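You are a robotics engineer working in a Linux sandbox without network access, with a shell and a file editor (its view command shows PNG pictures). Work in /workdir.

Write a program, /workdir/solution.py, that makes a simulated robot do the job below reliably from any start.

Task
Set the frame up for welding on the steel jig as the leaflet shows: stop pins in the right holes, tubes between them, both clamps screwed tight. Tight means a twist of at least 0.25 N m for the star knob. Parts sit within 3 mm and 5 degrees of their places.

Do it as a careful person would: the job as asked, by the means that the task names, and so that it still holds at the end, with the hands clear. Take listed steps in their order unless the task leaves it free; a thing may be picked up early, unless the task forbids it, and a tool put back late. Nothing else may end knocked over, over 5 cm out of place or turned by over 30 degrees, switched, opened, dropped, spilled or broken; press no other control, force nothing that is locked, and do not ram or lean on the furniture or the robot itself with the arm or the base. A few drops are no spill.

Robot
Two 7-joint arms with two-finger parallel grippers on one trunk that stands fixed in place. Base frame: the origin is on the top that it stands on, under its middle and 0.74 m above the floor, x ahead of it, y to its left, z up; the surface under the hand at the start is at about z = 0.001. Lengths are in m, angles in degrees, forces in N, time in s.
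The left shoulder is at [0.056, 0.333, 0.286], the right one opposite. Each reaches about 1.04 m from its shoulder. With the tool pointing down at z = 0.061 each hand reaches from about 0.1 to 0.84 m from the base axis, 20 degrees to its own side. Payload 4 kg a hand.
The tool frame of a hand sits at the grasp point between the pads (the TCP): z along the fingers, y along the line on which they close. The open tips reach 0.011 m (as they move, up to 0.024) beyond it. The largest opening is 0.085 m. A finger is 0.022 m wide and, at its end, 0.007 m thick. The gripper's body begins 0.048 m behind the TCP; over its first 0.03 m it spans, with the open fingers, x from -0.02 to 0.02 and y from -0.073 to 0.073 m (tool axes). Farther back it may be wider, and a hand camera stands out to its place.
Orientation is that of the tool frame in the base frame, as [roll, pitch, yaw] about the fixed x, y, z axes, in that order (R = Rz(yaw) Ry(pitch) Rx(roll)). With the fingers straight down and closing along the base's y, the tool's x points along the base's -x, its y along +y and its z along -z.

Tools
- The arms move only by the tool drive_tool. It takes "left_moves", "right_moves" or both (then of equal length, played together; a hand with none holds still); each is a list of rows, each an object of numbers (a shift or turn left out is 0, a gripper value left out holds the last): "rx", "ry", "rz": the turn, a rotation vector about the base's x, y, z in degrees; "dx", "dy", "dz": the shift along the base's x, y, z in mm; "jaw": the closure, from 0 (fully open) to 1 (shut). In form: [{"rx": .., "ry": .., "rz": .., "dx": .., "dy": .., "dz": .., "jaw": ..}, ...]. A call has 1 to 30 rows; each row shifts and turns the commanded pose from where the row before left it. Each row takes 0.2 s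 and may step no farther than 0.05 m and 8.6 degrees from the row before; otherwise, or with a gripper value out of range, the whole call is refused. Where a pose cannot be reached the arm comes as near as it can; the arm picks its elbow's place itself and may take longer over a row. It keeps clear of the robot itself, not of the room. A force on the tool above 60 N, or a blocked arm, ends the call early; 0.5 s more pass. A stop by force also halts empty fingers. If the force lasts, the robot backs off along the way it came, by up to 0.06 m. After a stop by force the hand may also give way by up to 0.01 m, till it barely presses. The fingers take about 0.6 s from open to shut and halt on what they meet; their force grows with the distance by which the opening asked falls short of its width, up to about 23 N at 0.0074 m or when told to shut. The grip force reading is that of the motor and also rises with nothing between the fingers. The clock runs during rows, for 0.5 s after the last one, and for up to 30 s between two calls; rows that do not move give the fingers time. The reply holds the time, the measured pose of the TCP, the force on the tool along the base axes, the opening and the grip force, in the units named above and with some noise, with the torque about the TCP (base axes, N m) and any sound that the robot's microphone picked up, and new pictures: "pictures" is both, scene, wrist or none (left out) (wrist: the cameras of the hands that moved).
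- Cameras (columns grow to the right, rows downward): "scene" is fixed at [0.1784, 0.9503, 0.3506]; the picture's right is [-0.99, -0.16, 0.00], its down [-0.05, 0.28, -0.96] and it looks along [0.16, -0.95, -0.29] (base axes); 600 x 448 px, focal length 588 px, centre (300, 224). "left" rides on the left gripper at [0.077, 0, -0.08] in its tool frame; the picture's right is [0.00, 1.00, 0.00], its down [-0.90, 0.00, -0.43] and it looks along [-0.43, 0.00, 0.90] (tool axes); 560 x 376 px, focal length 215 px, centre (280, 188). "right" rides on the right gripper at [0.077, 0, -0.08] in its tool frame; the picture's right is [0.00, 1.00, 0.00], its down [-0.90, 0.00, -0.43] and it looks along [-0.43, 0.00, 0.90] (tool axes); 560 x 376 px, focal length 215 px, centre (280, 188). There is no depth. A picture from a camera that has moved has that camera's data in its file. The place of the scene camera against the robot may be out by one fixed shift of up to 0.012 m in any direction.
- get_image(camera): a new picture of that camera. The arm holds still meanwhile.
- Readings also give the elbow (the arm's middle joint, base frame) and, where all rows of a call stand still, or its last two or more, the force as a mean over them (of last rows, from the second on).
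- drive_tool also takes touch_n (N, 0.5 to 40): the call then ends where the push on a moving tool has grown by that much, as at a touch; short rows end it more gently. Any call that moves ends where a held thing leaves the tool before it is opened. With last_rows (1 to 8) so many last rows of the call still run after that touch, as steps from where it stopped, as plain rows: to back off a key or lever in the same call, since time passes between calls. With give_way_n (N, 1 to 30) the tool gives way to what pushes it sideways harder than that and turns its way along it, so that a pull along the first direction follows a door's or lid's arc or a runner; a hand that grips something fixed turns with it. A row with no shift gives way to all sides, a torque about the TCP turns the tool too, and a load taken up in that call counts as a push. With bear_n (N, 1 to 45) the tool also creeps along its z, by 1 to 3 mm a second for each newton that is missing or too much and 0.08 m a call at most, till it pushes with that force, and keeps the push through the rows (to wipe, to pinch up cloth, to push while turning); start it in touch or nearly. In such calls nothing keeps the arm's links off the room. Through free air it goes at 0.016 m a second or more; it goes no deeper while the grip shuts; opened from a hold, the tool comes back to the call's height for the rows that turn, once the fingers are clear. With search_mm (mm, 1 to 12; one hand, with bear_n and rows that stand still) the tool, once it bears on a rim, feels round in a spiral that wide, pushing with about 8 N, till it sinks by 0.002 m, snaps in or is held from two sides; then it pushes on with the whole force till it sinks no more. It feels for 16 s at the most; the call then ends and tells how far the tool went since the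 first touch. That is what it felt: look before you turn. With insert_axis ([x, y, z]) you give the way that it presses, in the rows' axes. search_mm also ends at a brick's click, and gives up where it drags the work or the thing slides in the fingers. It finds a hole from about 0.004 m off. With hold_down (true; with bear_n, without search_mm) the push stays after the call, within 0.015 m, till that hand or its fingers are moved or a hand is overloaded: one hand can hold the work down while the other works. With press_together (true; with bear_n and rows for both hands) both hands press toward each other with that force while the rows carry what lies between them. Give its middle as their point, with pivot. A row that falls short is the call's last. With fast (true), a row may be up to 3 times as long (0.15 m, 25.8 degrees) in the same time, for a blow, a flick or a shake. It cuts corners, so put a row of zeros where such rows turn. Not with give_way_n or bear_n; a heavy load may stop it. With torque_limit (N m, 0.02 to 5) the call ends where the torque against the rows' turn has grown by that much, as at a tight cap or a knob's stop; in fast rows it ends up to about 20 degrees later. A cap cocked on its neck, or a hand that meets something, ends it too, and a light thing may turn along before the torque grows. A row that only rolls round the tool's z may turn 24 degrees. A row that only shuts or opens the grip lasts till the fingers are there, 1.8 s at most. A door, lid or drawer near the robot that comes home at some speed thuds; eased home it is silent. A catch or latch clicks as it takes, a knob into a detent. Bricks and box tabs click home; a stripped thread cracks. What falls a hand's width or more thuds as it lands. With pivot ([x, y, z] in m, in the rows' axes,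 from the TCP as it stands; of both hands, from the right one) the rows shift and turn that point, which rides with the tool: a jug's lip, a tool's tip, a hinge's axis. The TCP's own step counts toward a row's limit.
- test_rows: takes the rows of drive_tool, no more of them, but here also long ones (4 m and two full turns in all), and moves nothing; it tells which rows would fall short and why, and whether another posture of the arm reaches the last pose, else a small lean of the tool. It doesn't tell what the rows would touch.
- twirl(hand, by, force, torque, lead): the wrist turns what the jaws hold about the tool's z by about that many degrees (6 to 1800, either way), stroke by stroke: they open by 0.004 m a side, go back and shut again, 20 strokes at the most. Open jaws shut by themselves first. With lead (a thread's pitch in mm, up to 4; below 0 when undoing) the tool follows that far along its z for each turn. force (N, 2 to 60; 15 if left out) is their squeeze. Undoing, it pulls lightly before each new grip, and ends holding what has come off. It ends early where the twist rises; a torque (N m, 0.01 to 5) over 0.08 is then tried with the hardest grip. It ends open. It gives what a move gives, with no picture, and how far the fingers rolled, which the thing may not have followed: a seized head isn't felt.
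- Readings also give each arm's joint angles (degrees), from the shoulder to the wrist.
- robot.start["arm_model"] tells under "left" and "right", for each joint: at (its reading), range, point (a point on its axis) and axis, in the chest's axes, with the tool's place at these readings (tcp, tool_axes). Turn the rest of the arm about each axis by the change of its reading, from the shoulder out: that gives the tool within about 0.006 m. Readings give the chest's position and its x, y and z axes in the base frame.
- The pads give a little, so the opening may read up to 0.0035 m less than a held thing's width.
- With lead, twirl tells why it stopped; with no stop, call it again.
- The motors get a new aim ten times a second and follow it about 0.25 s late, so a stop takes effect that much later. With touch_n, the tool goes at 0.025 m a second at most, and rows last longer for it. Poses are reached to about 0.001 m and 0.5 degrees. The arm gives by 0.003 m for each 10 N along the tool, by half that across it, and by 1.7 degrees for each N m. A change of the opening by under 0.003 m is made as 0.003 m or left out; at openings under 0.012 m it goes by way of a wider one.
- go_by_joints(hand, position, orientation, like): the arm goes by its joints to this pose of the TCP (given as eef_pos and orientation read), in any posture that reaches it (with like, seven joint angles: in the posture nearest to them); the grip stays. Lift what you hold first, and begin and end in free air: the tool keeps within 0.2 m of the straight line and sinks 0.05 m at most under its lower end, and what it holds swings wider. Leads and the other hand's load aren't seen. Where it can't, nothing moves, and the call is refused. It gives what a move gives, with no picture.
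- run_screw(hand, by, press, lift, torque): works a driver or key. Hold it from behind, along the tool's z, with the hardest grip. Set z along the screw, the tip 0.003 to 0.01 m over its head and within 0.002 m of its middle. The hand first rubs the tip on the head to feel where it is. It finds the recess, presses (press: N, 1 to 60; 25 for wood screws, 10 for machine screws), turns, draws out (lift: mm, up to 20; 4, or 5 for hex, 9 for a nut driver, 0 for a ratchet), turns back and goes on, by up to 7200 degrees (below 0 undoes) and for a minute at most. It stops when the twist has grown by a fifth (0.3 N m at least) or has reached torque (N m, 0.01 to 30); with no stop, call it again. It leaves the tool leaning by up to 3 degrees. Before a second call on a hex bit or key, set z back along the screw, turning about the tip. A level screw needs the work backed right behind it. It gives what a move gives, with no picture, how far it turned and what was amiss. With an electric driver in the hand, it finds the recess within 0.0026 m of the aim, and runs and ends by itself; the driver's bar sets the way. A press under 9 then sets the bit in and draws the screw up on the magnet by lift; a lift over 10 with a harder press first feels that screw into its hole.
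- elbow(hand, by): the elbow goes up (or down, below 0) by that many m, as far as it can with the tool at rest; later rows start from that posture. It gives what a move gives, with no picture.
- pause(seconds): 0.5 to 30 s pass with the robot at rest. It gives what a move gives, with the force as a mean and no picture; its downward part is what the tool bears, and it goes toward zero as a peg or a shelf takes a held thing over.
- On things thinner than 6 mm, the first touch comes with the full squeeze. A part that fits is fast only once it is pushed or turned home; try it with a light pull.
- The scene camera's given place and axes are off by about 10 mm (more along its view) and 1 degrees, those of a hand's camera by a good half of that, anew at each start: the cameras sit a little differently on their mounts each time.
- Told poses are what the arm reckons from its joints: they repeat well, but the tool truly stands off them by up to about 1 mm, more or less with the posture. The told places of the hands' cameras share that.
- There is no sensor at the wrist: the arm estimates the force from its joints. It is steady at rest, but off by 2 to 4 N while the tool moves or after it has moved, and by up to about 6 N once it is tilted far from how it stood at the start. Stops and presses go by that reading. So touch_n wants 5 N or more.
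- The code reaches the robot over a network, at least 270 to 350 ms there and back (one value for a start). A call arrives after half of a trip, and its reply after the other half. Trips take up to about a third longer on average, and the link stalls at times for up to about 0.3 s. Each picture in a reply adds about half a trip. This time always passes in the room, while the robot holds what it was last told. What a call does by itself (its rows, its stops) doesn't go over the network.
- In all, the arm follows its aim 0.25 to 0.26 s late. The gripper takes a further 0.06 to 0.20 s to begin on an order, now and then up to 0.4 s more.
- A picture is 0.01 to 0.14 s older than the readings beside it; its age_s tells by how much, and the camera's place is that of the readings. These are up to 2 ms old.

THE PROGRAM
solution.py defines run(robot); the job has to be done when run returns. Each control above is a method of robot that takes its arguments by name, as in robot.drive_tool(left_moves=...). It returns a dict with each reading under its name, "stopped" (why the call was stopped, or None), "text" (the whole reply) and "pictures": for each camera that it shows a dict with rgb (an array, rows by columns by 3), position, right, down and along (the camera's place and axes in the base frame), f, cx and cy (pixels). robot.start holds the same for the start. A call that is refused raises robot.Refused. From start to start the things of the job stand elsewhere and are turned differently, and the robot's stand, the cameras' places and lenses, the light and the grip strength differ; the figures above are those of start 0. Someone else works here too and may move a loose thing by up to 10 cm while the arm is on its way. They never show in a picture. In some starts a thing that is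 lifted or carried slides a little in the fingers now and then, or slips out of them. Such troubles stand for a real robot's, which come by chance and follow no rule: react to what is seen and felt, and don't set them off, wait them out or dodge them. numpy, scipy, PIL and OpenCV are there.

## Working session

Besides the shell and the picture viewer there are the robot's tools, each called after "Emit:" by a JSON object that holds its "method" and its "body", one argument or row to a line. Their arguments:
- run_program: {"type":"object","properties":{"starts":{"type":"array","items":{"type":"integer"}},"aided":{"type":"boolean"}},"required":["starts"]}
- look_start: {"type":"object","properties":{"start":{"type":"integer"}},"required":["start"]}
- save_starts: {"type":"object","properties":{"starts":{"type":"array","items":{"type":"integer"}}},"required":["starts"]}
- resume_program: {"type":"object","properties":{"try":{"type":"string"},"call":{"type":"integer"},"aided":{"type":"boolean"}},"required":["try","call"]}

Start 0 reads:
clock: 0.0
left_eef_pos: [0.439, 0.3216, 0.2832]
left_orientation: [-179.9, 0.2, -179.9]
left_wrist_force: [0.0, 0.0, 0.0]
left_torque: [0.0, 0.0, 0.0]
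left_finger_gap: 0.0853
left_grasp_force: 0.1
left_joint angles: [-51.4, 36.7, -87.5, 96.8, 37.1, 82.9, 139.2]
left_elbow: [0.205, 0.5297, 0.6269]
right_eef_pos: [0.3756, -0.0185, 0.3817]
right_orientation: [-180.0, 0.0, -179.9]
right_wrist_force: [0.0, 0.0, 0.0]
right_torque: [0.0, 0.0, 0.0]
right_finger_gap: 0.0853
right_grasp_force: 0.1
right_joint angles: [44.4, 17.9, 0.0, 71.2, 0.0, 90.9, 135.6]
right_elbow: [0.156, -0.2429, 0.686]
chest position: [0.0002, -0.0001, 0.2858]
chest axes: [[1.0, 0.0004, 0.0], [-0.0004, 1.0, 0.0], [0.0, 0.0, 1.0]]
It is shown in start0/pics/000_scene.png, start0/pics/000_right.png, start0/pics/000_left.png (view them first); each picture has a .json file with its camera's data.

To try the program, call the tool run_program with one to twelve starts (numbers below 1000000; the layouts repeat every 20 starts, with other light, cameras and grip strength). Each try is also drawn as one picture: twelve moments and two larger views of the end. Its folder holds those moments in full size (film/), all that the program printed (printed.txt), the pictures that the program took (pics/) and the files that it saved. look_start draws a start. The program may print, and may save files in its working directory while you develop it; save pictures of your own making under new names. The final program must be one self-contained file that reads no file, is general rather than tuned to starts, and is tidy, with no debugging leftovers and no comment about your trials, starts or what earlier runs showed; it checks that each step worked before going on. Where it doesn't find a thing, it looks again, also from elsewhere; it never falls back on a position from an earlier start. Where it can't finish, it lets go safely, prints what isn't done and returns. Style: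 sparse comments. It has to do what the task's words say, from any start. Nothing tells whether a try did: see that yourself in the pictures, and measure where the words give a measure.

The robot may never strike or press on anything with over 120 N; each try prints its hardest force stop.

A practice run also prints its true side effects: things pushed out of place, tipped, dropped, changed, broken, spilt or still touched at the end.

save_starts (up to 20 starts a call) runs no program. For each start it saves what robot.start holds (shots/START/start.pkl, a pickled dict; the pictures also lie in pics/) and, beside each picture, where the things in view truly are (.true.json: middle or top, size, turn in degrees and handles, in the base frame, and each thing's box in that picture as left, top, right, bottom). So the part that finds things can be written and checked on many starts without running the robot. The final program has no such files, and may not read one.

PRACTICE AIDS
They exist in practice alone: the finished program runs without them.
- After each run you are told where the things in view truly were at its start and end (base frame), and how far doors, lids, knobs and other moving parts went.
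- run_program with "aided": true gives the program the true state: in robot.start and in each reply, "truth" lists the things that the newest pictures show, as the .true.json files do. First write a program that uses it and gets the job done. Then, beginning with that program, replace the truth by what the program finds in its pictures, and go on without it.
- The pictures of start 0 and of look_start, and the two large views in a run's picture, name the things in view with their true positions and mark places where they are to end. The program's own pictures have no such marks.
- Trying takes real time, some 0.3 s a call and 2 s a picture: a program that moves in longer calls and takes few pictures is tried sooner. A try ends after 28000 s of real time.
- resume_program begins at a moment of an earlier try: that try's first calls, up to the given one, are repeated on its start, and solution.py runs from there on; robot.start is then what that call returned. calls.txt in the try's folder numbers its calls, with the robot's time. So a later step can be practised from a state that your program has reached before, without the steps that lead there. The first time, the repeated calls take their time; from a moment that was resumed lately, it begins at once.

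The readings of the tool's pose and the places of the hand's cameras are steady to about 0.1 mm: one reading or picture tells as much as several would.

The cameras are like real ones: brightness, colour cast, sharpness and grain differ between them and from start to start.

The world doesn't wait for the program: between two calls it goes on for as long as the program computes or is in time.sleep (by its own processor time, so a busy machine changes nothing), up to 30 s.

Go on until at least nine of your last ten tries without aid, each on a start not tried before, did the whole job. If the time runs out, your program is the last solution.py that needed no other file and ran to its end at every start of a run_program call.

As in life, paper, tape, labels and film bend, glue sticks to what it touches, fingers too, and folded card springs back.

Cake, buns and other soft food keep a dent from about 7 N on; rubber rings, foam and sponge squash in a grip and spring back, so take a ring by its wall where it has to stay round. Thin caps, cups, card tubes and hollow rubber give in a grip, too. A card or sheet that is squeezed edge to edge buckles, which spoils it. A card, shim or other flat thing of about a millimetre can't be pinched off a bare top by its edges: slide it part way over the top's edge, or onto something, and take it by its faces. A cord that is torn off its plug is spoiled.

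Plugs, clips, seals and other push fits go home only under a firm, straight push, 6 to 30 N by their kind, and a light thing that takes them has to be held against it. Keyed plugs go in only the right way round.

```bash
cd /workdir; ls -laR . | head -60; nproc; free -g; python3 -c "import cv2, scipy, numpy, PIL; print(cv2.__version__, scipy.__version__, numpy.__version__, PIL.__version__)"; for f in start0/pics/*.json; do echo $f; cat $f; echo; done
```

```text
.:
total 16
drwxr-xr-x  4 agent agent 4096 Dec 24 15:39 .
drwxr-xr-x 22 root  root  4096 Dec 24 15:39 ..
drwxr-xr-x  2 agent agent 4096 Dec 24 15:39 pics
drwxr-xr-x  3 agent agent 4096 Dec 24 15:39 start0

./pics:
total 8
drwxr-xr-x 2 agent agent 4096 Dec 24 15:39 .
drwxr-xr-x 4 agent agent 4096 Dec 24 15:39 ..

./start0:
total 12
drwxr-xr-x 3 agent agent 4096 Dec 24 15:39 .
drwxr-xr-x 4 agent agent 4096 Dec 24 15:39 ..
drwxr-xr-x 2 agent agent 4096 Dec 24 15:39 pics

./start0/pics:
total 1116
drwxr-xr-x 2 agent agent   4096 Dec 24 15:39 .
drwxr-xr-x 3 agent agent   4096 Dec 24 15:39 ..
-rw-r--r-- 1 agent agent    195 Jan  1  1970 000_left.json
-rw-r--r-- 1 agent agent 351409 Jan  1  1970 000_left.png
-rw-r--r-- 1 agent agent    196 Jan  1  1970 000_right.json
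-rw-r--r-- 1 agent agent 317065 Jan  1  1970 000_right.png
-rw-r--r-- 1 agent agent    198 Jan  1  1970 000_scene.json
-rw-r--r-- 1 agent agent 446483 Jan  1  1970 000_scene.png
2
               total        used        free      shared  buff/cache   available
Mem:               3           0           3           0           0           3
Swap:              0           0           0
4.12.0 1.16.1 2.3.5 12.3.0
start0/pics/000_left.json
{"position": [0.3616, 0.3217, 0.3627], "right": [-0.0025, 1.0, 0.0001], "down": [0.9007, 0.0022, 0.4345], "along": [0.4345, 0.0011, -0.9007], "f": 215.0, "cx": 280.0, "cy": 188.0, "age_s": 0.025}
start0/pics/000_right.json
{"position": [0.2995, -0.0188, 0.4621], "right": [-0.0019, 1.0, 0.0007], "down": [0.9024, 0.0014, 0.4308], "along": [0.4308, 0.0015, -0.9024], "f": 215.0, "cx": 280.0, "cy": 188.0, "age_s": 0.026}
start0/pics/000_scene.json
{"position": [0.1784, 0.9503, 0.3506], "right": [-0.9865, -0.1638, 0.0], "down": [-0.0467, 0.2814, -0.9585], "along": [0.157, -0.9455, -0.2852], "f": 588.0, "cx": 300.0, "cy": 224.0, "age_s": 0.033}
```

View /workdir/start0/pics/000_scene.png

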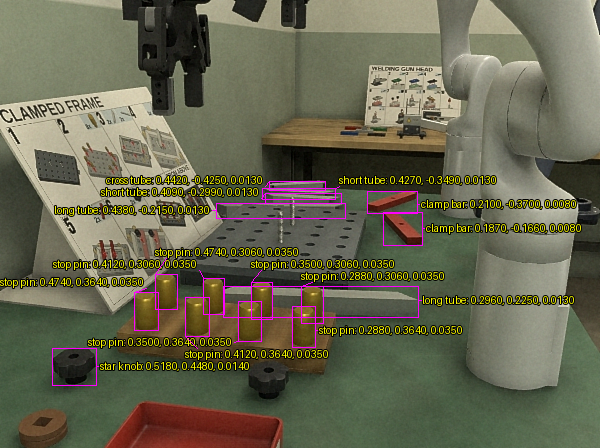

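View /workdir/start0/pics/000_right.png

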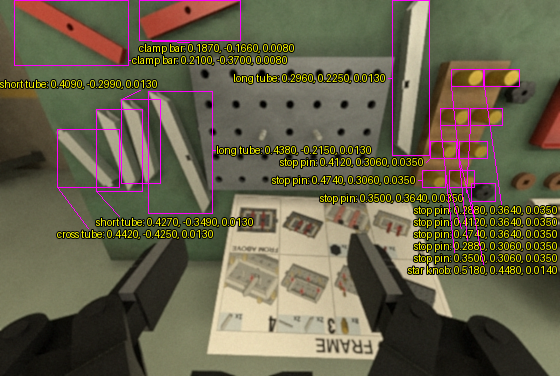

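View /workdir/start0/pics/000_left.png

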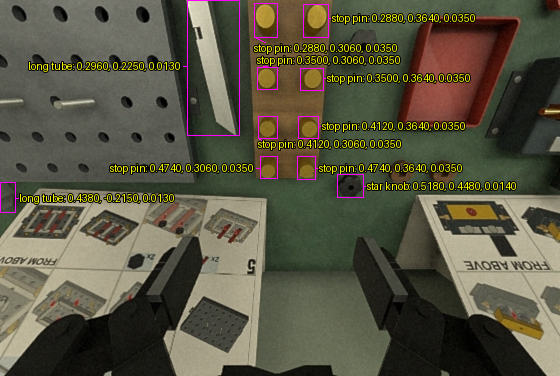

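Emit:
{"method": "save_starts", "body": {
  "starts": [0,1,2,3,4,5,6,7,8,9,10,11,12,13,14,15,16,17,18,19]
}}

```text
shots/0: start.pkl, pics/000_scene.true.json, pics/000_right.true.json, pics/000_left.true.json
shots/1: start.pkl, pics/000_scene.true.json, pics/000_right.true.json, pics/000_left.true.json
shots/2: start.pkl, pics/000_scene.true.json, pics/000_right.true.json, pics/000_left.true.json
shots/3: start.pkl, pics/000_scene.true.json, pics/000_right.true.json, pics/000_left.true.json
shots/4: start.pkl, pics/000_scene.true.json, pics/000_right.true.json, pics/000_left.true.json
shots/5: start.pkl, pics/000_scene.true.json, pics/000_right.true.json, pics/000_left.true.json
shots/6: start.pkl, pics/000_scene.true.json, pics/000_right.true.json, pics/000_left.true.json
shots/7: start.pkl, pics/000_scene.true.json, pics/000_right.true.json, pics/000_left.true.json
shots/8: start.pkl, pics/000_scene.true.json, pics/000_right.true.json, pics/000_left.true.json
shots/9: start.pkl, pics/000_scene.true.json, pics/000_right.true.json, pics/000_left.true.json
shots/10: start.pkl, pics/000_scene.true.json, pics/000_right.true.json, pics/000_left.true.json
shots/11: start.pkl, pics/000_scene.true.json, pics/000_right.true.json, pics/000_left.true.json
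shots/12: start.pkl, pics/000_scene.true.json, pics/000_right.true.json, pics/000_left.true.json
shots/13: start.pkl, pics/000_scene.true.json, pics/000_right.true.json, pics/000_left.true.json
shots/14: start.pkl, pics/000_scene.true.json, pics/000_right.true.json, pics/000_left.true.json
shots/15: start.pkl, pics/000_scene.true.json, pics/000_right.true.json, pics/000_left.true.json
shots/16: start.pkl, pics/000_scene.true.json, pics/000_right.true.json, pics/000_left.true.json
shots/17: start.pkl, pics/000_scene.true.json, pics/000_right.true.json, pics/000_left.true.json
shots/18: start.pkl, pics/000_scene.true.json, pics/000_right.true.json, pics/000_left.true.json
shots/19: start.pkl, pics/000_scene.true.json, pics/000_right.true.json, pics/000_left.true.json
```

Emit:
{"method": "look_start", "body": {
  "start": 0
}}

```text
clock: 0.0
left_eef_pos: [0.439, 0.3216, 0.2832]
left_orientation: [-179.9, 0.2, -179.9]
left_wrist_force: [0.0, 0.0, 0.0]
left_torque: [0.0, 0.0, 0.0]
left_finger_gap: 0.0853
left_grasp_force: 0.1
left_joint angles: [-51.4, 36.7, -87.5, 96.8, 37.1, 82.9, 139.2]
left_elbow: [0.205, 0.5297, 0.6269]
right_eef_pos: [0.3756, -0.0185, 0.3817]
right_orientation: [-180.0, 0.0, -179.9]
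right_wrist_force: [0.0, 0.0, 0.0]
right_torque: [0.0, 0.0, 0.0]
right_finger_gap: 0.0853
right_grasp_force: 0.1
right_joint angles: [44.4, 17.9, 0.0, 71.2, 0.0, 90.9, 135.6]
right_elbow: [0.156, -0.2429, 0.686]
chest position: [0.0002, -0.0001, 0.2858]
chest axes: [[1.0, 0.0004, 0.0], [-0.0004, 1.0, 0.0], [0.0, 0.0, 1.0]]
pictures: runs/002_start0/pics/000_scene.png, runs/002_start0/pics/000_right.png, runs/002_start0/pics/000_left.png
```

```bash
cd /workdir; ls shots/0 shots/0/pics; for c in scene right left; do python3 -c "
import json
d=json.load(open('shots/0/pics/000_$c.true.json'))
print(type(d))
if isinstance(d,dict):
    for k,v in d.items():
        if isinstance(v,list):
            print(k)
            for x in v: print('  ',x)
        else: print(k,v)
else:
    for x in d: print(x)
"; done; python3 -c "
import pickle
d=pickle.load(open('shots/0/start.pkl','rb'))
for k,v in d.items():
    if k=='pictures':
        for c,p in v.items(): print(c,{a:(b if a!='rgb' else b.shape) for a,b in p.items()})
    else: print(k,v)
"
```

```text
shots/0:
pics
start.pkl

shots/0/pics:
000_left.json
000_left.png
000_left.true.json
000_right.json
000_right.png
000_right.true.json
000_scene.json
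000_scene.png
000_scene.true.json
<class 'dict'>
time_s 0.0
things
   {'name': 'stop pin', 'centre': [0.288, 0.364, 0.035], 'size': [0.025, 0.025, 0.058], 'yaw': -90.0, 'tilt': 0, 'foot_top_z': [0.006, 0.064], 'box': [292, 306, 315, 347]}
   {'name': 'stop pin', 'centre': [0.35, 0.364, 0.035], 'size': [0.025, 0.025, 0.058], 'yaw': -90.0, 'tilt': 0, 'foot_top_z': [0.006, 0.064], 'box': [238, 301, 261, 341]}
   {'name': 'stop pin', 'centre': [0.412, 0.364, 0.035], 'size': [0.025, 0.025, 0.058], 'yaw': -90.0, 'tilt': 0, 'foot_top_z': [0.006, 0.064], 'box': [185, 297, 209, 336]}
   {'name': 'stop pin', 'centre': [0.474, 0.364, 0.035], 'size': [0.025, 0.025, 0.058], 'yaw': -90.0, 'tilt': 0, 'foot_top_z': [0.006, 0.064], 'box': [134, 292, 158, 330]}
   {'name': 'stop pin', 'centre': [0.288, 0.306, 0.035], 'size': [0.025, 0.025, 0.058], 'yaw': -90.0, 'tilt': 0, 'foot_top_z': [0.006, 0.064], 'box': [301, 286, 323, 323]}
   {'name': 'stop pin', 'centre': [0.35, 0.306, 0.035], 'size': [0.025, 0.025, 0.058], 'yaw': -90.0, 'tilt': 0, 'foot_top_z': [0.006, 0.064], 'box': [251, 282, 272, 319]}
   {'name': 'stop pin', 'centre': [0.412, 0.306, 0.035], 'size': [0.025, 0.025, 0.058], 'yaw': -90.0, 'tilt': 0, 'foot_top_z': [0.006, 0.064], 'box': [203, 278, 224, 314]}
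   {'name': 'stop pin', 'centre': [0.474, 0.306, 0.035], 'size': [0.025, 0.025, 0.058], 'yaw': -90.0, 'tilt': 0, 'foot_top_z': [0.006, 0.064], 'box': [155, 274, 177, 309]}
   {'name': 'long tube', 'centre': [0.296, 0.225, 0.013], 'size': [0.272, 0.025, 0.025], 'yaw': -172.0, 'tilt': 0, 'foot_top_z': [0.0, 0.025], 'box': [223, 286, 418, 317]}
   {'name': 'short tube', 'centre': [0.409, -0.299, 0.013], 'size': [0.172, 0.025, 0.025], 'yaw': 1.0, 'tilt': 0, 'foot_top_z': [0.0, 0.025], 'box': [265, 193, 341, 203]}
   {'name': 'long tube', 'centre': [0.438, -0.215, 0.013], 'size': [0.272, 0.025, 0.025], 'yaw': 13.0, 'tilt': 0, 'foot_top_z': [0.0, 0.025], 'box': [216, 203, 345, 218]}
   {'name': 'short tube', 'centre': [0.427, -0.349, 0.013], 'size': [0.172, 0.025, 0.025], 'yaw': 3.0, 'tilt': 0, 'foot_top_z': [0.0, 0.025], 'box': [262, 188, 335, 199]}
   {'name': 'cross tube', 'centre': [0.442, -0.425, 0.013], 'size': [0.025, 0.138, 0.025], 'yaw': -62.0, 'tilt': 0, 'foot_top_z': [0.0, 0.025], 'box': [269, 181, 325, 190]}
   {'name': 'clamp bar', 'centre': [0.187, -0.166, 0.008], 'size': [0.168, 0.028, 0.015], 'yaw': 108.0, 'tilt': 0, 'foot_top_z': [0.0, 0.015], 'box': [383, 212, 422, 245]}
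   {'name': 'clamp bar', 'centre': [0.21, -0.37, 0.008], 'size': [0.168, 0.028, 0.015], 'yaw': -120.0, 'tilt': 0, 'foot_top_z': [0.0, 0.015], 'box': [367, 191, 417, 213]}
   {'name': 'star knob', 'centre': [0.518, 0.448, 0.014], 'size': [0.041, 0.041, 0.027], 'yaw': 143.0, 'tilt': 0, 'foot_top_z': [0.0, 0.027], 'box': [52, 348, 96, 385]}
<class 'dict'>
time_s 0.0
things
   {'name': 'stop pin', 'centre': [0.288, 0.364, 0.035], 'size': [0.025, 0.025, 0.058], 'yaw': -90.0, 'tilt': 0, 'foot_top_z': [0.006, 0.064], 'box': [484, 69, 519, 86]}
   {'name': 'stop pin', 'centre': [0.35, 0.364, 0.035], 'size': [0.025, 0.025, 0.058], 'yaw': -90.0, 'tilt': 0, 'foot_top_z': [0.006, 0.064], 'box': [470, 108, 502, 125]}
   {'name': 'stop pin', 'centre': [0.412, 0.364, 0.035], 'size': [0.025, 0.025, 0.058], 'yaw': -90.0, 'tilt': 0, 'foot_top_z': [0.006, 0.064], 'box': [459, 141, 487, 158]}
   {'name': 'stop pin', 'centre': [0.474, 0.364, 0.035], 'size': [0.025, 0.025, 0.058], 'yaw': -90.0, 'tilt': 0, 'foot_top_z': [0.006, 0.064], 'box': [449, 170, 474, 187]}
   {'name': 'stop pin', 'centre': [0.288, 0.306, 0.035], 'size': [0.025, 0.025, 0.058], 'yaw': -90.0, 'tilt': 0, 'foot_top_z': [0.006, 0.064], 'box': [451, 69, 483, 86]}
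   {'name': 'stop pin', 'centre': [0.35, 0.306, 0.035], 'size': [0.025, 0.025, 0.058], 'yaw': -90.0, 'tilt': 0, 'foot_top_z': [0.006, 0.064], 'box': [440, 108, 468, 125]}
   {'name': 'stop pin', 'centre': [0.412, 0.306, 0.035], 'size': [0.025, 0.025, 0.058], 'yaw': -90.0, 'tilt': 0, 'foot_top_z': [0.006, 0.064], 'box': [430, 141, 456, 158]}
   {'name': 'stop pin', 'centre': [0.474, 0.306, 0.035], 'size': [0.025, 0.025, 0.058], 'yaw': -90.0, 'tilt': 0, 'foot_top_z': [0.006, 0.064], 'box': [422, 170, 445, 187]}
   {'name': 'long tube', 'centre': [0.296, 0.225, 0.013], 'size': [0.272, 0.025, 0.025], 'yaw': -172.0, 'tilt': 0, 'foot_top_z': [0.0, 0.025], 'box': [392, 0, 429, 155]}
   {'name': 'short tube', 'centre': [0.409, -0.299, 0.013], 'size': [0.172, 0.025, 0.025], 'yaw': 1.0, 'tilt': 0, 'foot_top_z': [0.0, 0.025], 'box': [121, 99, 160, 183]}
   {'name': 'long tube', 'centre': [0.438, -0.215, 0.013], 'size': [0.272, 0.025, 0.025], 'yaw': 13.0, 'tilt': 0, 'foot_top_z': [0.0, 0.025], 'box': [148, 91, 212, 213]}
   {'name': 'short tube', 'centre': [0.427, -0.349, 0.013], 'size': [0.172, 0.025, 0.025], 'yaw': 3.0, 'tilt': 0, 'foot_top_z': [0.0, 0.025], 'box': [96, 109, 142, 191]}
   {'name': 'cross tube', 'centre': [0.442, -0.425, 0.013], 'size': [0.025, 0.138, 0.025], 'yaw': -62.0, 'tilt': 0, 'foot_top_z': [0.0, 0.025], 'box': [57, 129, 119, 187]}
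   {'name': 'clamp bar', 'centre': [0.187, -0.166, 0.008], 'size': [0.168, 0.028, 0.015], 'yaw': 108.0, 'tilt': 0, 'foot_top_z': [0.0, 0.015], 'box': [139, 0, 240, 40]}
   {'name': 'clamp bar', 'centre': [0.21, -0.37, 0.008], 'size': [0.168, 0.028, 0.015], 'yaw': -120.0, 'tilt': 0, 'foot_top_z': [0.0, 0.015], 'box': [14, 0, 128, 65]}
   {'name': 'star knob', 'centre': [0.518, 0.448, 0.014], 'size': [0.041, 0.041, 0.027], 'yaw': 143.0, 'tilt': 0, 'foot_top_z': [0.0, 0.027], 'box': [471, 183, 495, 201]}
<class 'dict'>
time_s 0.0
things
   {'name': 'stop pin', 'centre': [0.288, 0.364, 0.035], 'size': [0.025, 0.025, 0.058], 'yaw': -90.0, 'tilt': 0, 'foot_top_z': [0.006, 0.064], 'box': [303, 4, 328, 37]}
   {'name': 'stop pin', 'centre': [0.35, 0.364, 0.035], 'size': [0.025, 0.025, 0.058], 'yaw': -90.0, 'tilt': 0, 'foot_top_z': [0.006, 0.064], 'box': [300, 68, 323, 90]}
   {'name': 'stop pin', 'centre': [0.412, 0.364, 0.035], 'size': [0.025, 0.025, 0.058], 'yaw': -90.0, 'tilt': 0, 'foot_top_z': [0.006, 0.064], 'box': [298, 116, 318, 138]}
   {'name': 'stop pin', 'centre': [0.474, 0.364, 0.035], 'size': [0.025, 0.025, 0.058], 'yaw': -90.0, 'tilt': 0, 'foot_top_z': [0.006, 0.064], 'box': [297, 156, 315, 179]}
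   {'name': 'stop pin', 'centre': [0.288, 0.306, 0.035], 'size': [0.025, 0.025, 0.058], 'yaw': -90.0, 'tilt': 0, 'foot_top_z': [0.006, 0.064], 'box': [254, 3, 277, 37]}
   {'name': 'stop pin', 'centre': [0.35, 0.306, 0.035], 'size': [0.025, 0.025, 0.058], 'yaw': -90.0, 'tilt': 0, 'foot_top_z': [0.006, 0.064], 'box': [257, 67, 277, 89]}
   {'name': 'stop pin', 'centre': [0.412, 0.306, 0.035], 'size': [0.025, 0.025, 0.058], 'yaw': -90.0, 'tilt': 0, 'foot_top_z': [0.006, 0.064], 'box': [258, 116, 277, 138]}
   {'name': 'stop pin', 'centre': [0.474, 0.306, 0.035], 'size': [0.025, 0.025, 0.058], 'yaw': -90.0, 'tilt': 0, 'foot_top_z': [0.006, 0.064], 'box': [260, 156, 277, 178]}
   {'name': 'long tube', 'centre': [0.296, 0.225, 0.013], 'size': [0.272, 0.025, 0.025], 'yaw': -172.0, 'tilt': 0, 'foot_top_z': [0.0, 0.025], 'box': [187, 0, 239, 135]}
   {'name': 'short tube', 'centre': [0.409, -0.299, 0.013], 'size': [0.172, 0.025, 0.025], 'yaw': 1.0, 'tilt': 0, 'foot_top_z': [0.0, 0.025]}
   {'name': 'long tube', 'centre': [0.438, -0.215, 0.013], 'size': [0.272, 0.025, 0.025], 'yaw': 13.0, 'tilt': 0, 'foot_top_z': [0.0, 0.025], 'box': [0, 182, 15, 212]}
   {'name': 'short tube', 'centre': [0.427, -0.349, 0.013], 'size': [0.172, 0.025, 0.025], 'yaw': 3.0, 'tilt': 0, 'foot_top_z': [0.0, 0.025]}
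   {'name': 'cross tube', 'centre': [0.442, -0.425, 0.013], 'size': [0.025, 0.138, 0.025], 'yaw': -62.0, 'tilt': 0, 'foot_top_z': [0.0, 0.025]}
   {'name': 'clamp bar', 'centre': [0.187, -0.166, 0.008], 'size': [0.168, 0.028, 0.015], 'yaw': 108.0, 'tilt': 0, 'foot_top_z': [0.0, 0.015]}
   {'name': 'clamp bar', 'centre': [0.21, -0.37, 0.008], 'size': [0.168, 0.028, 0.015], 'yaw': -120.0, 'tilt': 0, 'foot_top_z': [0.0, 0.015]}
   {'name': 'star knob', 'centre': [0.518, 0.448, 0.014], 'size': [0.041, 0.041, 0.027], 'yaw': 143.0, 'tilt': 0, 'foot_top_z': [0.0, 0.027], 'box': [337, 174, 363, 197]}
stopped None
text clock: 0.0
left_eef_pos: [0.439, 0.3216, 0.2832]
left_orientation: [-179.9, 0.2, -179.9]
left_wrist_force: [0.0, 0.0, 0.0]
left_torque: [0.0, 0.0, 0.0]
left_finger_gap: 0.0853
left_grasp_force: 0.1
left_joint angles: [-51.4, 36.7, -87.5, 96.8, 37.1, 82.9, 139.2]
left_elbow: [0.205, 0.5297, 0.6269]
right_eef_pos: [0.3756, -0.0185, 0.3817]
right_orientation: [-180.0, 0.0, -179.9]
right_wrist_force: [0.0, 0.0, 0.0]
right_torque: [0.0, 0.0, 0.0]
right_finger_gap: 0.0853
right_grasp_force: 0.1
right_joint angles: [44.4, 17.9, 0.0, 71.2, 0.0, 90.9, 135.6]
right_elbow: [0.156, -0.2429, 0.686]
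chest position: [0.0002, -0.0001, 0.2858]
chest axes: [[1.0, 0.0004, 0.0], [-0.0004, 1.0, 0.0], [0.0, 0.0, 1.0]]
clock 0.0
left_eef_pos [0.439, 0.3216, 0.2832]
left_orientation [-179.9, 0.2, -179.9]
left_wrist_force [0.0, 0.0, 0.0]
left_torque [0.0, 0.0, 0.0]
left_finger_gap 0.0853
left_grasp_force 0.1
left_joint angles [-51.4, 36.7, -87.5, 96.8, 37.1, 82.9, 139.2]
left_elbow [0.205, 0.5297, 0.6269]
right_eef_pos [0.3756, -0.0185, 0.3817]
right_orientation [-180.0, 0.0, -179.9]
right_wrist_force [0.0, 0.0, 0.0]
right_torque [0.0, 0.0, 0.0]
right_finger_gap 0.0853
right_grasp_force 0.1
right_joint angles [44.4, 17.9, 0.0, 71.2, 0.0, 90.9, 135.6]
right_elbow [0.156, -0.2429, 0.686]
chest position [0.0002, -0.0001, 0.2858]
chest axes [[1.0, 0.0004, 0.0], [-0.0004, 1.0, 0.0], [0.0, 0.0, 1.0]]
scene {'position': array([0.1784, 0.9503, 0.3506]), 'right': array([-0.9865, -0.1638,  0.    ]), 'down': array([-0.0467,  0.2814, -0.9585]), 'along': array([ 0.157 , -0.9455, -0.2852]), 'f': 588.0, 'cx': 300.0, 'cy': 224.0, 'age_s': 0.033, 'rgb': (448, 600, 3)}
right {'position': array([ 0.2995, -0.0188,  0.4621]), 'right': array([-1.9e-03,  1.0e+00,  7.0e-04]), 'down': array([0.9024, 0.0014, 0.4308]), 'along': array([ 0.4308,  0.0015, -0.9024]), 'f': 215.0, 'cx': 280.0, 'cy': 188.0, 'age_s': 0.026, 'rgb': (376, 560, 3)}
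left {'position': array([0.3616, 0.3217, 0.3627]), 'right': array([-2.5e-03,  1.0e+00,  1.0e-04]), 'down': array([0.9007, 0.0022, 0.4345]), 'along': array([ 0.4345,  0.0011, -0.9007]), 'f': 215.0, 'cx': 280.0, 'cy': 188.0, 'age_s': 0.025, 'rgb': (376, 560, 3)}
arm_model {'left': {'at': [-51.41, 36.71, -87.54, 96.81, 37.06, 82.88, 139.21], 'range': [[-175.0, 175.0], [-126.0, 126.0], [-175.0, 175.0], [2.0, 145.0], [-175.0, 175.0], [-117.0, 117.0], [-175.0, 175.0]], 'point': [[0.06, 0.33, -0.1283], [0.0558, 0.3334, 0.0], [0.1293, 0.4356, 0.1687], [0.2047, 0.5298, 0.3412], [0.3586, 0.3906, 0.3198], [0.4382, 0.3219, 0.3071], [0.4386, 0.3216, 0.1396]], 'axis': [[0.0, 0.0, -1.0], [-0.7817, 0.6237, 0.0], [0.3728, 0.4672, 0.8017], [0.466, 0.6528, -0.5972], [0.7525, -0.6475, -0.1206], [0.6524, 0.7579, 0.0014], [0.0034, -0.0011, -1.0]], 'slides': [False, False, False, False, False, False, False], 'tcp': [0.4391, 0.3214, -0.0024], 'tool_axes': [[-1.0, -0.0012, -0.0034], [-0.0012, 1.0, -0.0011], [0.0034, -0.0011, -1.0]]}, 'right': {'at': [44.43, 17.88, 0.0, 71.2, 0.0, 90.94, 135.6], 'range': [[-175.0, 175.0], [-126.0, 126.0], [-175.0, 175.0], [2.0, 145.0], [-175.0, 175.0], [-117.0, 117.0], [-175.0, 175.0]], 'point': [[0.06, -0.33, -0.1283], [0.0638, -0.3338, 0.0], [0.1144, -0.2932, 0.2002], [0.156, -0.2434, 0.4005], [0.3004, -0.0929, 0.4038], [0.3759, -0.0187, 0.4055], [0.3757, -0.0186, 0.238]], 'axis': [[0.0, 0.0, 1.0], [-0.7001, 0.7141, 0.0], [-0.2193, -0.215, -0.9517], [-0.7, 0.7141, 0.0], [-0.714, -0.6999, -0.0159], [-0.7, 0.7141, -0.0001], [0.0003, 0.0004, 1.0]], 'slides': [False, False, False, False, False, False, False], 'tcp': [0.3757, -0.0187, 0.096], 'tool_axes': [[-1.0, -0.0005, 0.0003], [-0.0005, 1.0, -0.0004], [-0.0003, -0.0004, -1.0]]}}
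```

```bash
cd /workdir; mkdir -p scratch; cat > scratch/m1.py <<'E'
import pickle, json, numpy as np
from PIL import Image, ImageDraw
for cam in ['right','left','scene']:
  for part in range(2):
    ims=[]
    for s in range(part*10,part*10+10):
        d=pickle.load(open(f'shots/{s}/start.pkl','rb'))
        im=Image.fromarray(d['pictures'][cam]['rgb']); ImageDraw.Draw(im).text((5,5),str(s),fill=(255,255,0))
        ims.append(im)
    w,h=ims[0].size
    M=Image.new('RGB',(w*3,h*4))
    for i,im in enumerate(ims): M.paste(im,((i%3)*w,(i//3)*h))
    M.save(f'scratch/m_{cam}{part}.png')
for s in range(20):
    d=pickle.load(open(f'shots/{s}/start.pkl','rb'))
    print(s,d['left_eef_pos'],d['right_eef_pos'],d['left_orientation'],d['right_orientation'],d['chest position'],[round(d['pictures'][c]['f'],1) for c in ['left','right','scene']], d['pictures']['scene']['position'])
    T={}
    for c in ['scene','right','left']:
        for t in json.load(open(f'shots/{s}/pics/000_{c}.true.json'))['things']:
            T[(t['name'],tuple(t['centre']))]=t
    for k in sorted(T): print('    ',k[0],k[1],T[k]['size'],T[k]['yaw'],T[k]['tilt'])
E
python3 scratch/m1.py > scratch/layouts.txt; head -150 scratch/layouts.txt
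```

```text
0 [0.439, 0.3216, 0.2832] [0.3756, -0.0185, 0.3817] [-179.9, 0.2, -179.9] [-180.0, 0.0, -179.9] [0.0002, -0.0001, 0.2858] [215.0, 215.0, 588.0] [0.1784 0.9503 0.3506]
     clamp bar (0.187, -0.166, 0.008) [0.168, 0.028, 0.015] 108.0 0
     clamp bar (0.21, -0.37, 0.008) [0.168, 0.028, 0.015] -120.0 0
     cross tube (0.442, -0.425, 0.013) [0.025, 0.138, 0.025] -62.0 0
     long tube (0.296, 0.225, 0.013) [0.272, 0.025, 0.025] -172.0 0
     long tube (0.438, -0.215, 0.013) [0.272, 0.025, 0.025] 13.0 0
     short tube (0.409, -0.299, 0.013) [0.172, 0.025, 0.025] 1.0 0
     short tube (0.427, -0.349, 0.013) [0.172, 0.025, 0.025] 3.0 0
     star knob (0.518, 0.448, 0.014) [0.041, 0.041, 0.027] 143.0 0
     stop pin (0.288, 0.306, 0.035) [0.025, 0.025, 0.058] -90.0 0
     stop pin (0.288, 0.364, 0.035) [0.025, 0.025, 0.058] -90.0 0
     stop pin (0.35, 0.306, 0.035) [0.025, 0.025, 0.058] -90.0 0
     stop pin (0.35, 0.364, 0.035) [0.025, 0.025, 0.058] -90.0 0
     stop pin (0.412, 0.306, 0.035) [0.025, 0.025, 0.058] -90.0 0
     stop pin (0.412, 0.364, 0.035) [0.025, 0.025, 0.058] -90.0 0
     stop pin (0.474, 0.306, 0.035) [0.025, 0.025, 0.058] -90.0 0
     stop pin (0.474, 0.364, 0.035) [0.025, 0.025, 0.058] -90.0 0
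1 [0.3678, 0.4518, 0.3453] [0.3719, 0.0573, 0.2535] [180.0, 0.0, 179.9] [180.0, 0.0, -179.9] [0.0, -0.0001, 0.2858] [215.0, 215.0, 615.4] [-0.2719  1.2668  0.5026]
     clamp bar (0.142, -0.143, 0.008) [0.168, 0.028, 0.015] 8.0 0
     clamp bar (0.247, -0.314, 0.008) [0.168, 0.028, 0.015] 30.0 0
     cross tube (0.495, -0.312, 0.013) [0.025, 0.138, 0.025] 79.0 0
     long tube (0.389, -0.125, 0.013) [0.272, 0.025, 0.025] 1.0 0
     long tube (0.395, 0.331, 0.013) [0.272, 0.025, 0.025] 180.0 0
     short tube (0.446, -0.253, 0.013) [0.172, 0.025, 0.025] -3.0 0
     short tube (0.471, -0.197, 0.013) [0.172, 0.025, 0.025] -1.0 0
     star knob (0.49, 0.565, 0.014) [0.041, 0.041, 0.027] -48.0 0
     stop pin (0.288, 0.406, 0.035) [0.025, 0.025, 0.058] -90.0 0
     stop pin (0.288, 0.464, 0.035) [0.025, 0.025, 0.058] -90.0 0
     stop pin (0.35, 0.406, 0.035) [0.025, 0.025, 0.058] -90.0 0
     stop pin (0.35, 0.464, 0.035) [0.025, 0.025, 0.058] -90.0 0
     stop pin (0.412, 0.406, 0.035) [0.025, 0.025, 0.058] -90.0 0
     stop pin (0.412, 0.464, 0.035) [0.025, 0.025, 0.058] -90.0 0
     stop pin (0.474, 0.406, 0.035) [0.025, 0.025, 0.058] -90.0 0
     stop pin (0.474, 0.464, 0.035) [0.025, 0.025, 0.058] -90.0 0
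2 [0.422, 0.1823, 0.2955] [0.4343, -0.1495, 0.3417] [180.0, 0.0, 179.9] [-180.0, 0.0, -180.0] [-0.0001, 0.0, 0.2859] [215.0, 215.0, 534.2] [-0.0413 -0.979   0.4015]
     clamp bar (0.204, -0.43, 0.008) [0.168, 0.028, 0.015] 89.0 0
     clamp bar (0.274, -0.469, 0.008) [0.168, 0.028, 0.015] 74.0 0
     cross tube (0.534, -0.519, 0.013) [0.025, 0.138, 0.025] -92.0 0
     long tube (0.369, -0.316, 0.013) [0.272, 0.025, 0.025] 0.0 0
     long tube (0.386, 0.141, 0.013) [0.272, 0.025, 0.025] -177.0 0
     short tube (0.434, -0.444, 0.013) [0.172, 0.025, 0.025] 8.0 0
     short tube (0.506, -0.383, 0.013) [0.172, 0.025, 0.025] 1.0 0
     star knob (0.563, 0.232, 0.014) [0.041, 0.041, 0.027] -41.0 0
     stop pin (0.288, 0.206, 0.035) [0.025, 0.025, 0.058] -90.0 0
     stop pin (0.288, 0.264, 0.035) [0.025, 0.025, 0.058] -90.0 0
     stop pin (0.35, 0.206, 0.035) [0.025, 0.025, 0.058] -90.0 0
     stop pin (0.35, 0.264, 0.035) [0.025, 0.025, 0.058] -90.0 0
     stop pin (0.412, 0.206, 0.035) [0.025, 0.025, 0.058] -90.0 0
     stop pin (0.412, 0.264, 0.035) [0.025, 0.025, 0.058] -90.0 0
     stop pin (0.474, 0.206, 0.035) [0.025, 0.025, 0.058] -90.0 0
     stop pin (0.474, 0.264, 0.035) [0.025, 0.025, 0.058] -90.0 0
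3 [0.4272, 0.3364, 0.2824] [0.5364, -0.0863, 0.2782] [180.0, 0.0, 180.0] [180.0, 0.0, 180.0] [0.0001, -0.0, 0.2858] [215.0, 215.0, 615.4] [-0.519   1.3259  0.6835]
     clamp bar (0.115, -0.048, 0.008) [0.168, 0.028, 0.015] -72.0 0
     clamp bar (0.245, -0.326, 0.008) [0.168, 0.028, 0.015] 3.0 0
     cross tube (0.462, -0.444, 0.013) [0.025, 0.138, 0.025] -104.0 0
     long tube (0.376, -0.231, 0.013) [0.272, 0.025, 0.025] -4.0 0
     long tube (0.403, 0.239, 0.013) [0.272, 0.025, 0.025] 178.0 0
     short tube (0.454, -0.288, 0.013) [0.172, 0.025, 0.025] 4.0 0
     short tube (0.502, -0.35, 0.013) [0.172, 0.025, 0.025] -4.0 0
     star knob (0.64, 0.346, 0.014) [0.041, 0.041, 0.027] -122.0 0
     stop pin (0.288, 0.306, 0.035) [0.025, 0.025, 0.058] -90.0 0
     stop pin (0.288, 0.364, 0.035) [0.025, 0.025, 0.058] -90.0 0
     stop pin (0.35, 0.306, 0.035) [0.025, 0.025, 0.058] -90.0 0
     stop pin (0.35, 0.364, 0.035) [0.025, 0.025, 0.058] -90.0 0
     stop pin (0.412, 0.306, 0.035) [0.025, 0.025, 0.058] -90.0 0
     stop pin (0.412, 0.364, 0.035) [0.025, 0.025, 0.058] -90.0 0
     stop pin (0.474, 0.306, 0.035) [0.025, 0.025, 0.058] -90.0 0
     stop pin (0.474, 0.364, 0.035) [0.025, 0.025, 0.058] -90.0 0
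4 [0.3904, 0.2442, 0.3158] [0.3549, -0.1244, 0.3725] [180.0, 0.3, -179.5] [-179.9, 0.0, 180.0] [0.0, -0.0, 0.2856] [215.0, 215.0, 615.4] [-0.093  -1.2349  0.5126]
     clamp bar (0.163, -0.108, 0.008) [0.168, 0.028, 0.015] -73.0 0
     clamp bar (0.228, -0.375, 0.008) [0.168, 0.028, 0.015] -36.0 0
     cross tube (0.487, -0.419, 0.013) [0.025, 0.138, 0.025] -67.0 0
     frame leaflet (0.641, 0.019, 0.133) [0.42, 0.193, 0.265] -92.0 0
     long tube (0.373, 0.232, 0.013) [0.272, 0.025, 0.025] -177.0 0
     long tube (0.412, -0.224, 0.013) [0.272, 0.025, 0.025] 1.0 0
     short tube (0.446, -0.35, 0.013) [0.172, 0.025, 0.025] 1.0 0
     short tube (0.458, -0.294, 0.013) [0.172, 0.025, 0.025] -3.0 0
     stop pin (0.288, 0.306, 0.035) [0.025, 0.025, 0.058] -90.0 0
     stop pin (0.288, 0.364, 0.035) [0.025, 0.025, 0.058] -90.0 0
     stop pin (0.35, 0.306, 0.035) [0.025, 0.025, 0.058] -90.0 0
     stop pin (0.35, 0.364, 0.035) [0.025, 0.025, 0.058] -90.0 0
     stop pin (0.412, 0.306, 0.035) [0.025, 0.025, 0.058] -90.0 0
     stop pin (0.412, 0.364, 0.035) [0.025, 0.025, 0.058] -90.0 0
     stop pin (0.474, 0.306, 0.035) [0.025, 0.025, 0.058] -90.0 0
     stop pin (0.474, 0.364, 0.035) [0.025, 0.025, 0.058] -90.0 0
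5 [0.4227, 0.4, 0.3577] [0.3736, 0.0377, 0.3095] [180.0, -0.1, 180.0] [-179.9, 0.0, -179.8] [-0.0002, 0.0001, 0.2858] [215.0, 215.0, 607.4] [ 0.0765 -0.8273  0.3422]
     clamp bar (0.132, -0.166, 0.008) [0.168, 0.028, 0.015] 67.0 0
     clamp bar (0.374, -0.359, 0.008) [0.168, 0.028, 0.015] -4.0 0
     cross tube (0.451, -0.301, 0.013) [0.025, 0.138, 0.025] -90.0 0
     long tube (0.34, 0.324, 0.013) [0.272, 0.025, 0.025] -178.0 0
     long tube (0.351, -0.133, 0.013) [0.272, 0.025, 0.025] -3.0 0
     short tube (0.355, -0.199, 0.013) [0.172, 0.025, 0.025] -3.0 0
     short tube (0.415, -0.257, 0.013) [0.172, 0.025, 0.025] -2.0 0
     star knob (0.215, 0.234, 0.014) [0.041, 0.041, 0.027] 23.0 0
     stop pin (0.288, 0.406, 0.035) [0.025, 0.025, 0.058] -90.0 0
     stop pin (0.288, 0.464, 0.035) [0.025, 0.025, 0.058] -90.0 0
     stop pin (0.35, 0.406, 0.035) [0.025, 0.025, 0.058] -90.0 0
     stop pin (0.35, 0.464, 0.035) [0.025, 0.025, 0.058] -90.0 0
     stop pin (0.412, 0.406, 0.035) [0.025, 0.025, 0.058] -90.0 0
     stop pin (0.412, 0.464, 0.035) [0.025, 0.025, 0.058] -90.0 0
     stop pin (0.474, 0.406, 0.035) [0.025, 0.025, 0.058] -90.0 0
     stop pin (0.474, 0.464, 0.035) [0.025, 0.025, 0.058] -90.0 0
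6 [0.4349, 0.3259, 0.2911] [0.4553, -0.0672, 0.288] [179.9, 0.1, -179.9] [179.9, 0.0, 180.0] [0.0002, 0.0001, 0.2859] [215.0, 215.0, 615.4] [-0.3204  1.5939  0.5088]
     clamp bar (-0.06, -0.35, 0.008) [0.168, 0.028, 0.015] -78.0 0
     clamp bar (0.045, -0.169, 0.008) [0.168, 0.028, 0.015] -116.0 0
     cross tube (0.268, -0.427, 0.013) [0.025, 0.138, 0.025] -80.0 0
     long tube (0.164, 0.235, 0.013) [0.272, 0.025, 0.025] -180.0 0
     long tube (0.307, -0.221, 0.013) [0.272, 0.025, 0.025] 7.0 0
     short tube (0.264, -0.352, 0.013) [0.172, 0.025, 0.025] -6.0 0
     short tube (0.329, -0.284, 0.013) [0.172, 0.025, 0.025] 3.0 0
     star knob (0.293, 0.438, 0.014) [0.041, 0.041, 0.027] -99.0 0
     stop pin (0.188, 0.306, 0.035) [0.025, 0.025, 0.058] -90.0 0
     stop pin (0.188, 0.364, 0.035) [0.025, 0.025, 0.058] -90.0 0
     stop pin (0.25, 0.306, 0.035) [0.025, 0.025, 0.058] -90.0 0
     stop pin (0.25, 0.364, 0.035) [0.025, 0.025, 0.058] -90.0 0
     stop pin (0.312, 0.306, 0.035) [0.025, 0.025, 0.058] -90.0 0
     stop pin (0.312, 0.364, 0.035) [0.025, 0.025, 0.058] -90.0 0
     stop pin (0.374, 0.306, 0.035) [0.025, 0.025, 0.058] -90.0 0
     stop pin (0.374, 0.364, 0.035) [0.025, 0.025, 0.058] -90.0 0
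7 [0.4296, 0.1646, 0.3618] [0.4123, -0.2042, 0.3836] [-179.9, -0.1, -179.8] [179.9, 0.1, -180.0] [0.0001, -0.0, 0.2858] [215.0, 215.0, 542.3] [ 0.0186 -1.0283  0.3731]
     clamp bar (0.092, -0.47, 0.008) [0.168, 0.028, 0.015] 159.0 0
     clamp bar (0.224, -0.057, 0.008) [0.168, 0.028, 0.015] 93.0 0
     cross tube (0.566, -0.521, 0.013) [0.025, 0.138, 0.025] -84.0 0
     long tube (0.335, -0.316, 0.013) [0.272, 0.025, 0.025] 1.0 0
     long tube (0.4, 0.146, 0.013) [0.272, 0.025, 0.025] 177.0 0
     short tube (0.427, -0.388, 0.013) [0.172, 0.025, 0.025] -6.0 0
     short tube (0.44, -0.456, 0.013) [0.172, 0.025, 0.025] 3.0 0
     star knob (0.202, 0.258, 0.014) [0.041, 0.041, 0.027] -9.0 0
     stop pin (0.288, 0.206, 0.035) [0.025, 0.025, 0.058] -90.0 0
     stop pin (0.288, 0.264, 0.035) [0.025, 0.025, 0.058] -90.0 0
     stop pin (0.35, 0.206, 0.035) [0.025, 0.025, 0.058] -90.0 0
     stop pin (0.35, 0.264, 0.035) [0.025, 0.025, 0.058] -90.0 0
     stop pin (0.412, 0.206, 0.035) [0.025, 0.025, 0.058] -90.0 0
     stop pin (0.412, 0.264, 0.035) [0.025, 0.025, 0.058] -90.0 0
     stop pin (0.474, 0.206, 0.035) [0.025, 0.025, 0.058] -90.0 0
     stop pin (0.474, 0.264, 0.035) [0.025, 0.025, 0.058] -90.0 0
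8 [0.3882, 0.2468, 0.3627] [0.3616, -0.1027, 0.3557] [180.0, 0.0, -179.9] [180.0, 0.0, 180.0] [-0.0, 0.0001, 0.286] [215.0, 215.0, 615.4] [-0.1472  1.2009  0.5033]
     clamp bar (0.062, -0.165, 0.008) [0.168, 0.028, 0.015] -92.0 0
     clamp bar (0.217, -0.458, 0.008) [0.168, 0.028, 0.015] 1.0 0
     cross tube (0.445, -0.44, 0.013) [0.025, 0.138, 0.025] -98.0 0
     long tube (0.301, -0.208, 0.013) [0.272, 0.025, 0.025] 168.0 0
     long tube (0.337, 0.231, 0.013) [0.272, 0.025, 0.025] -179.0 0
     short tube (0.448, -0.348, 0.013) [0.172, 0.025, 0.025] 4.0 0
     short tube (0.46, -0.289, 0.013) [0.172, 0.025, 0.025] -4.0 0
     star knob (0.549, 0.321, 0.014) [0.041, 0.041, 0.027] 79.0 0
     stop pin (0.288, 0.306, 0.035) [0.025, 0.025, 0.058] -90.0 0
     stop pin (0.288, 0.364, 0.035) [0.025, 0.025, 0.058] -90.0 0
     stop pin (0.35, 0.306, 0.035) [0.025, 0.025, 0.058] -90.0 0
     stop pin (0.35, 0.364, 0.035) [0.025, 0.025, 0.058] -90.0 0
     stop pin (0.412, 0.306, 0.035) [0.025, 0.025, 0.058] -90.0 0
```

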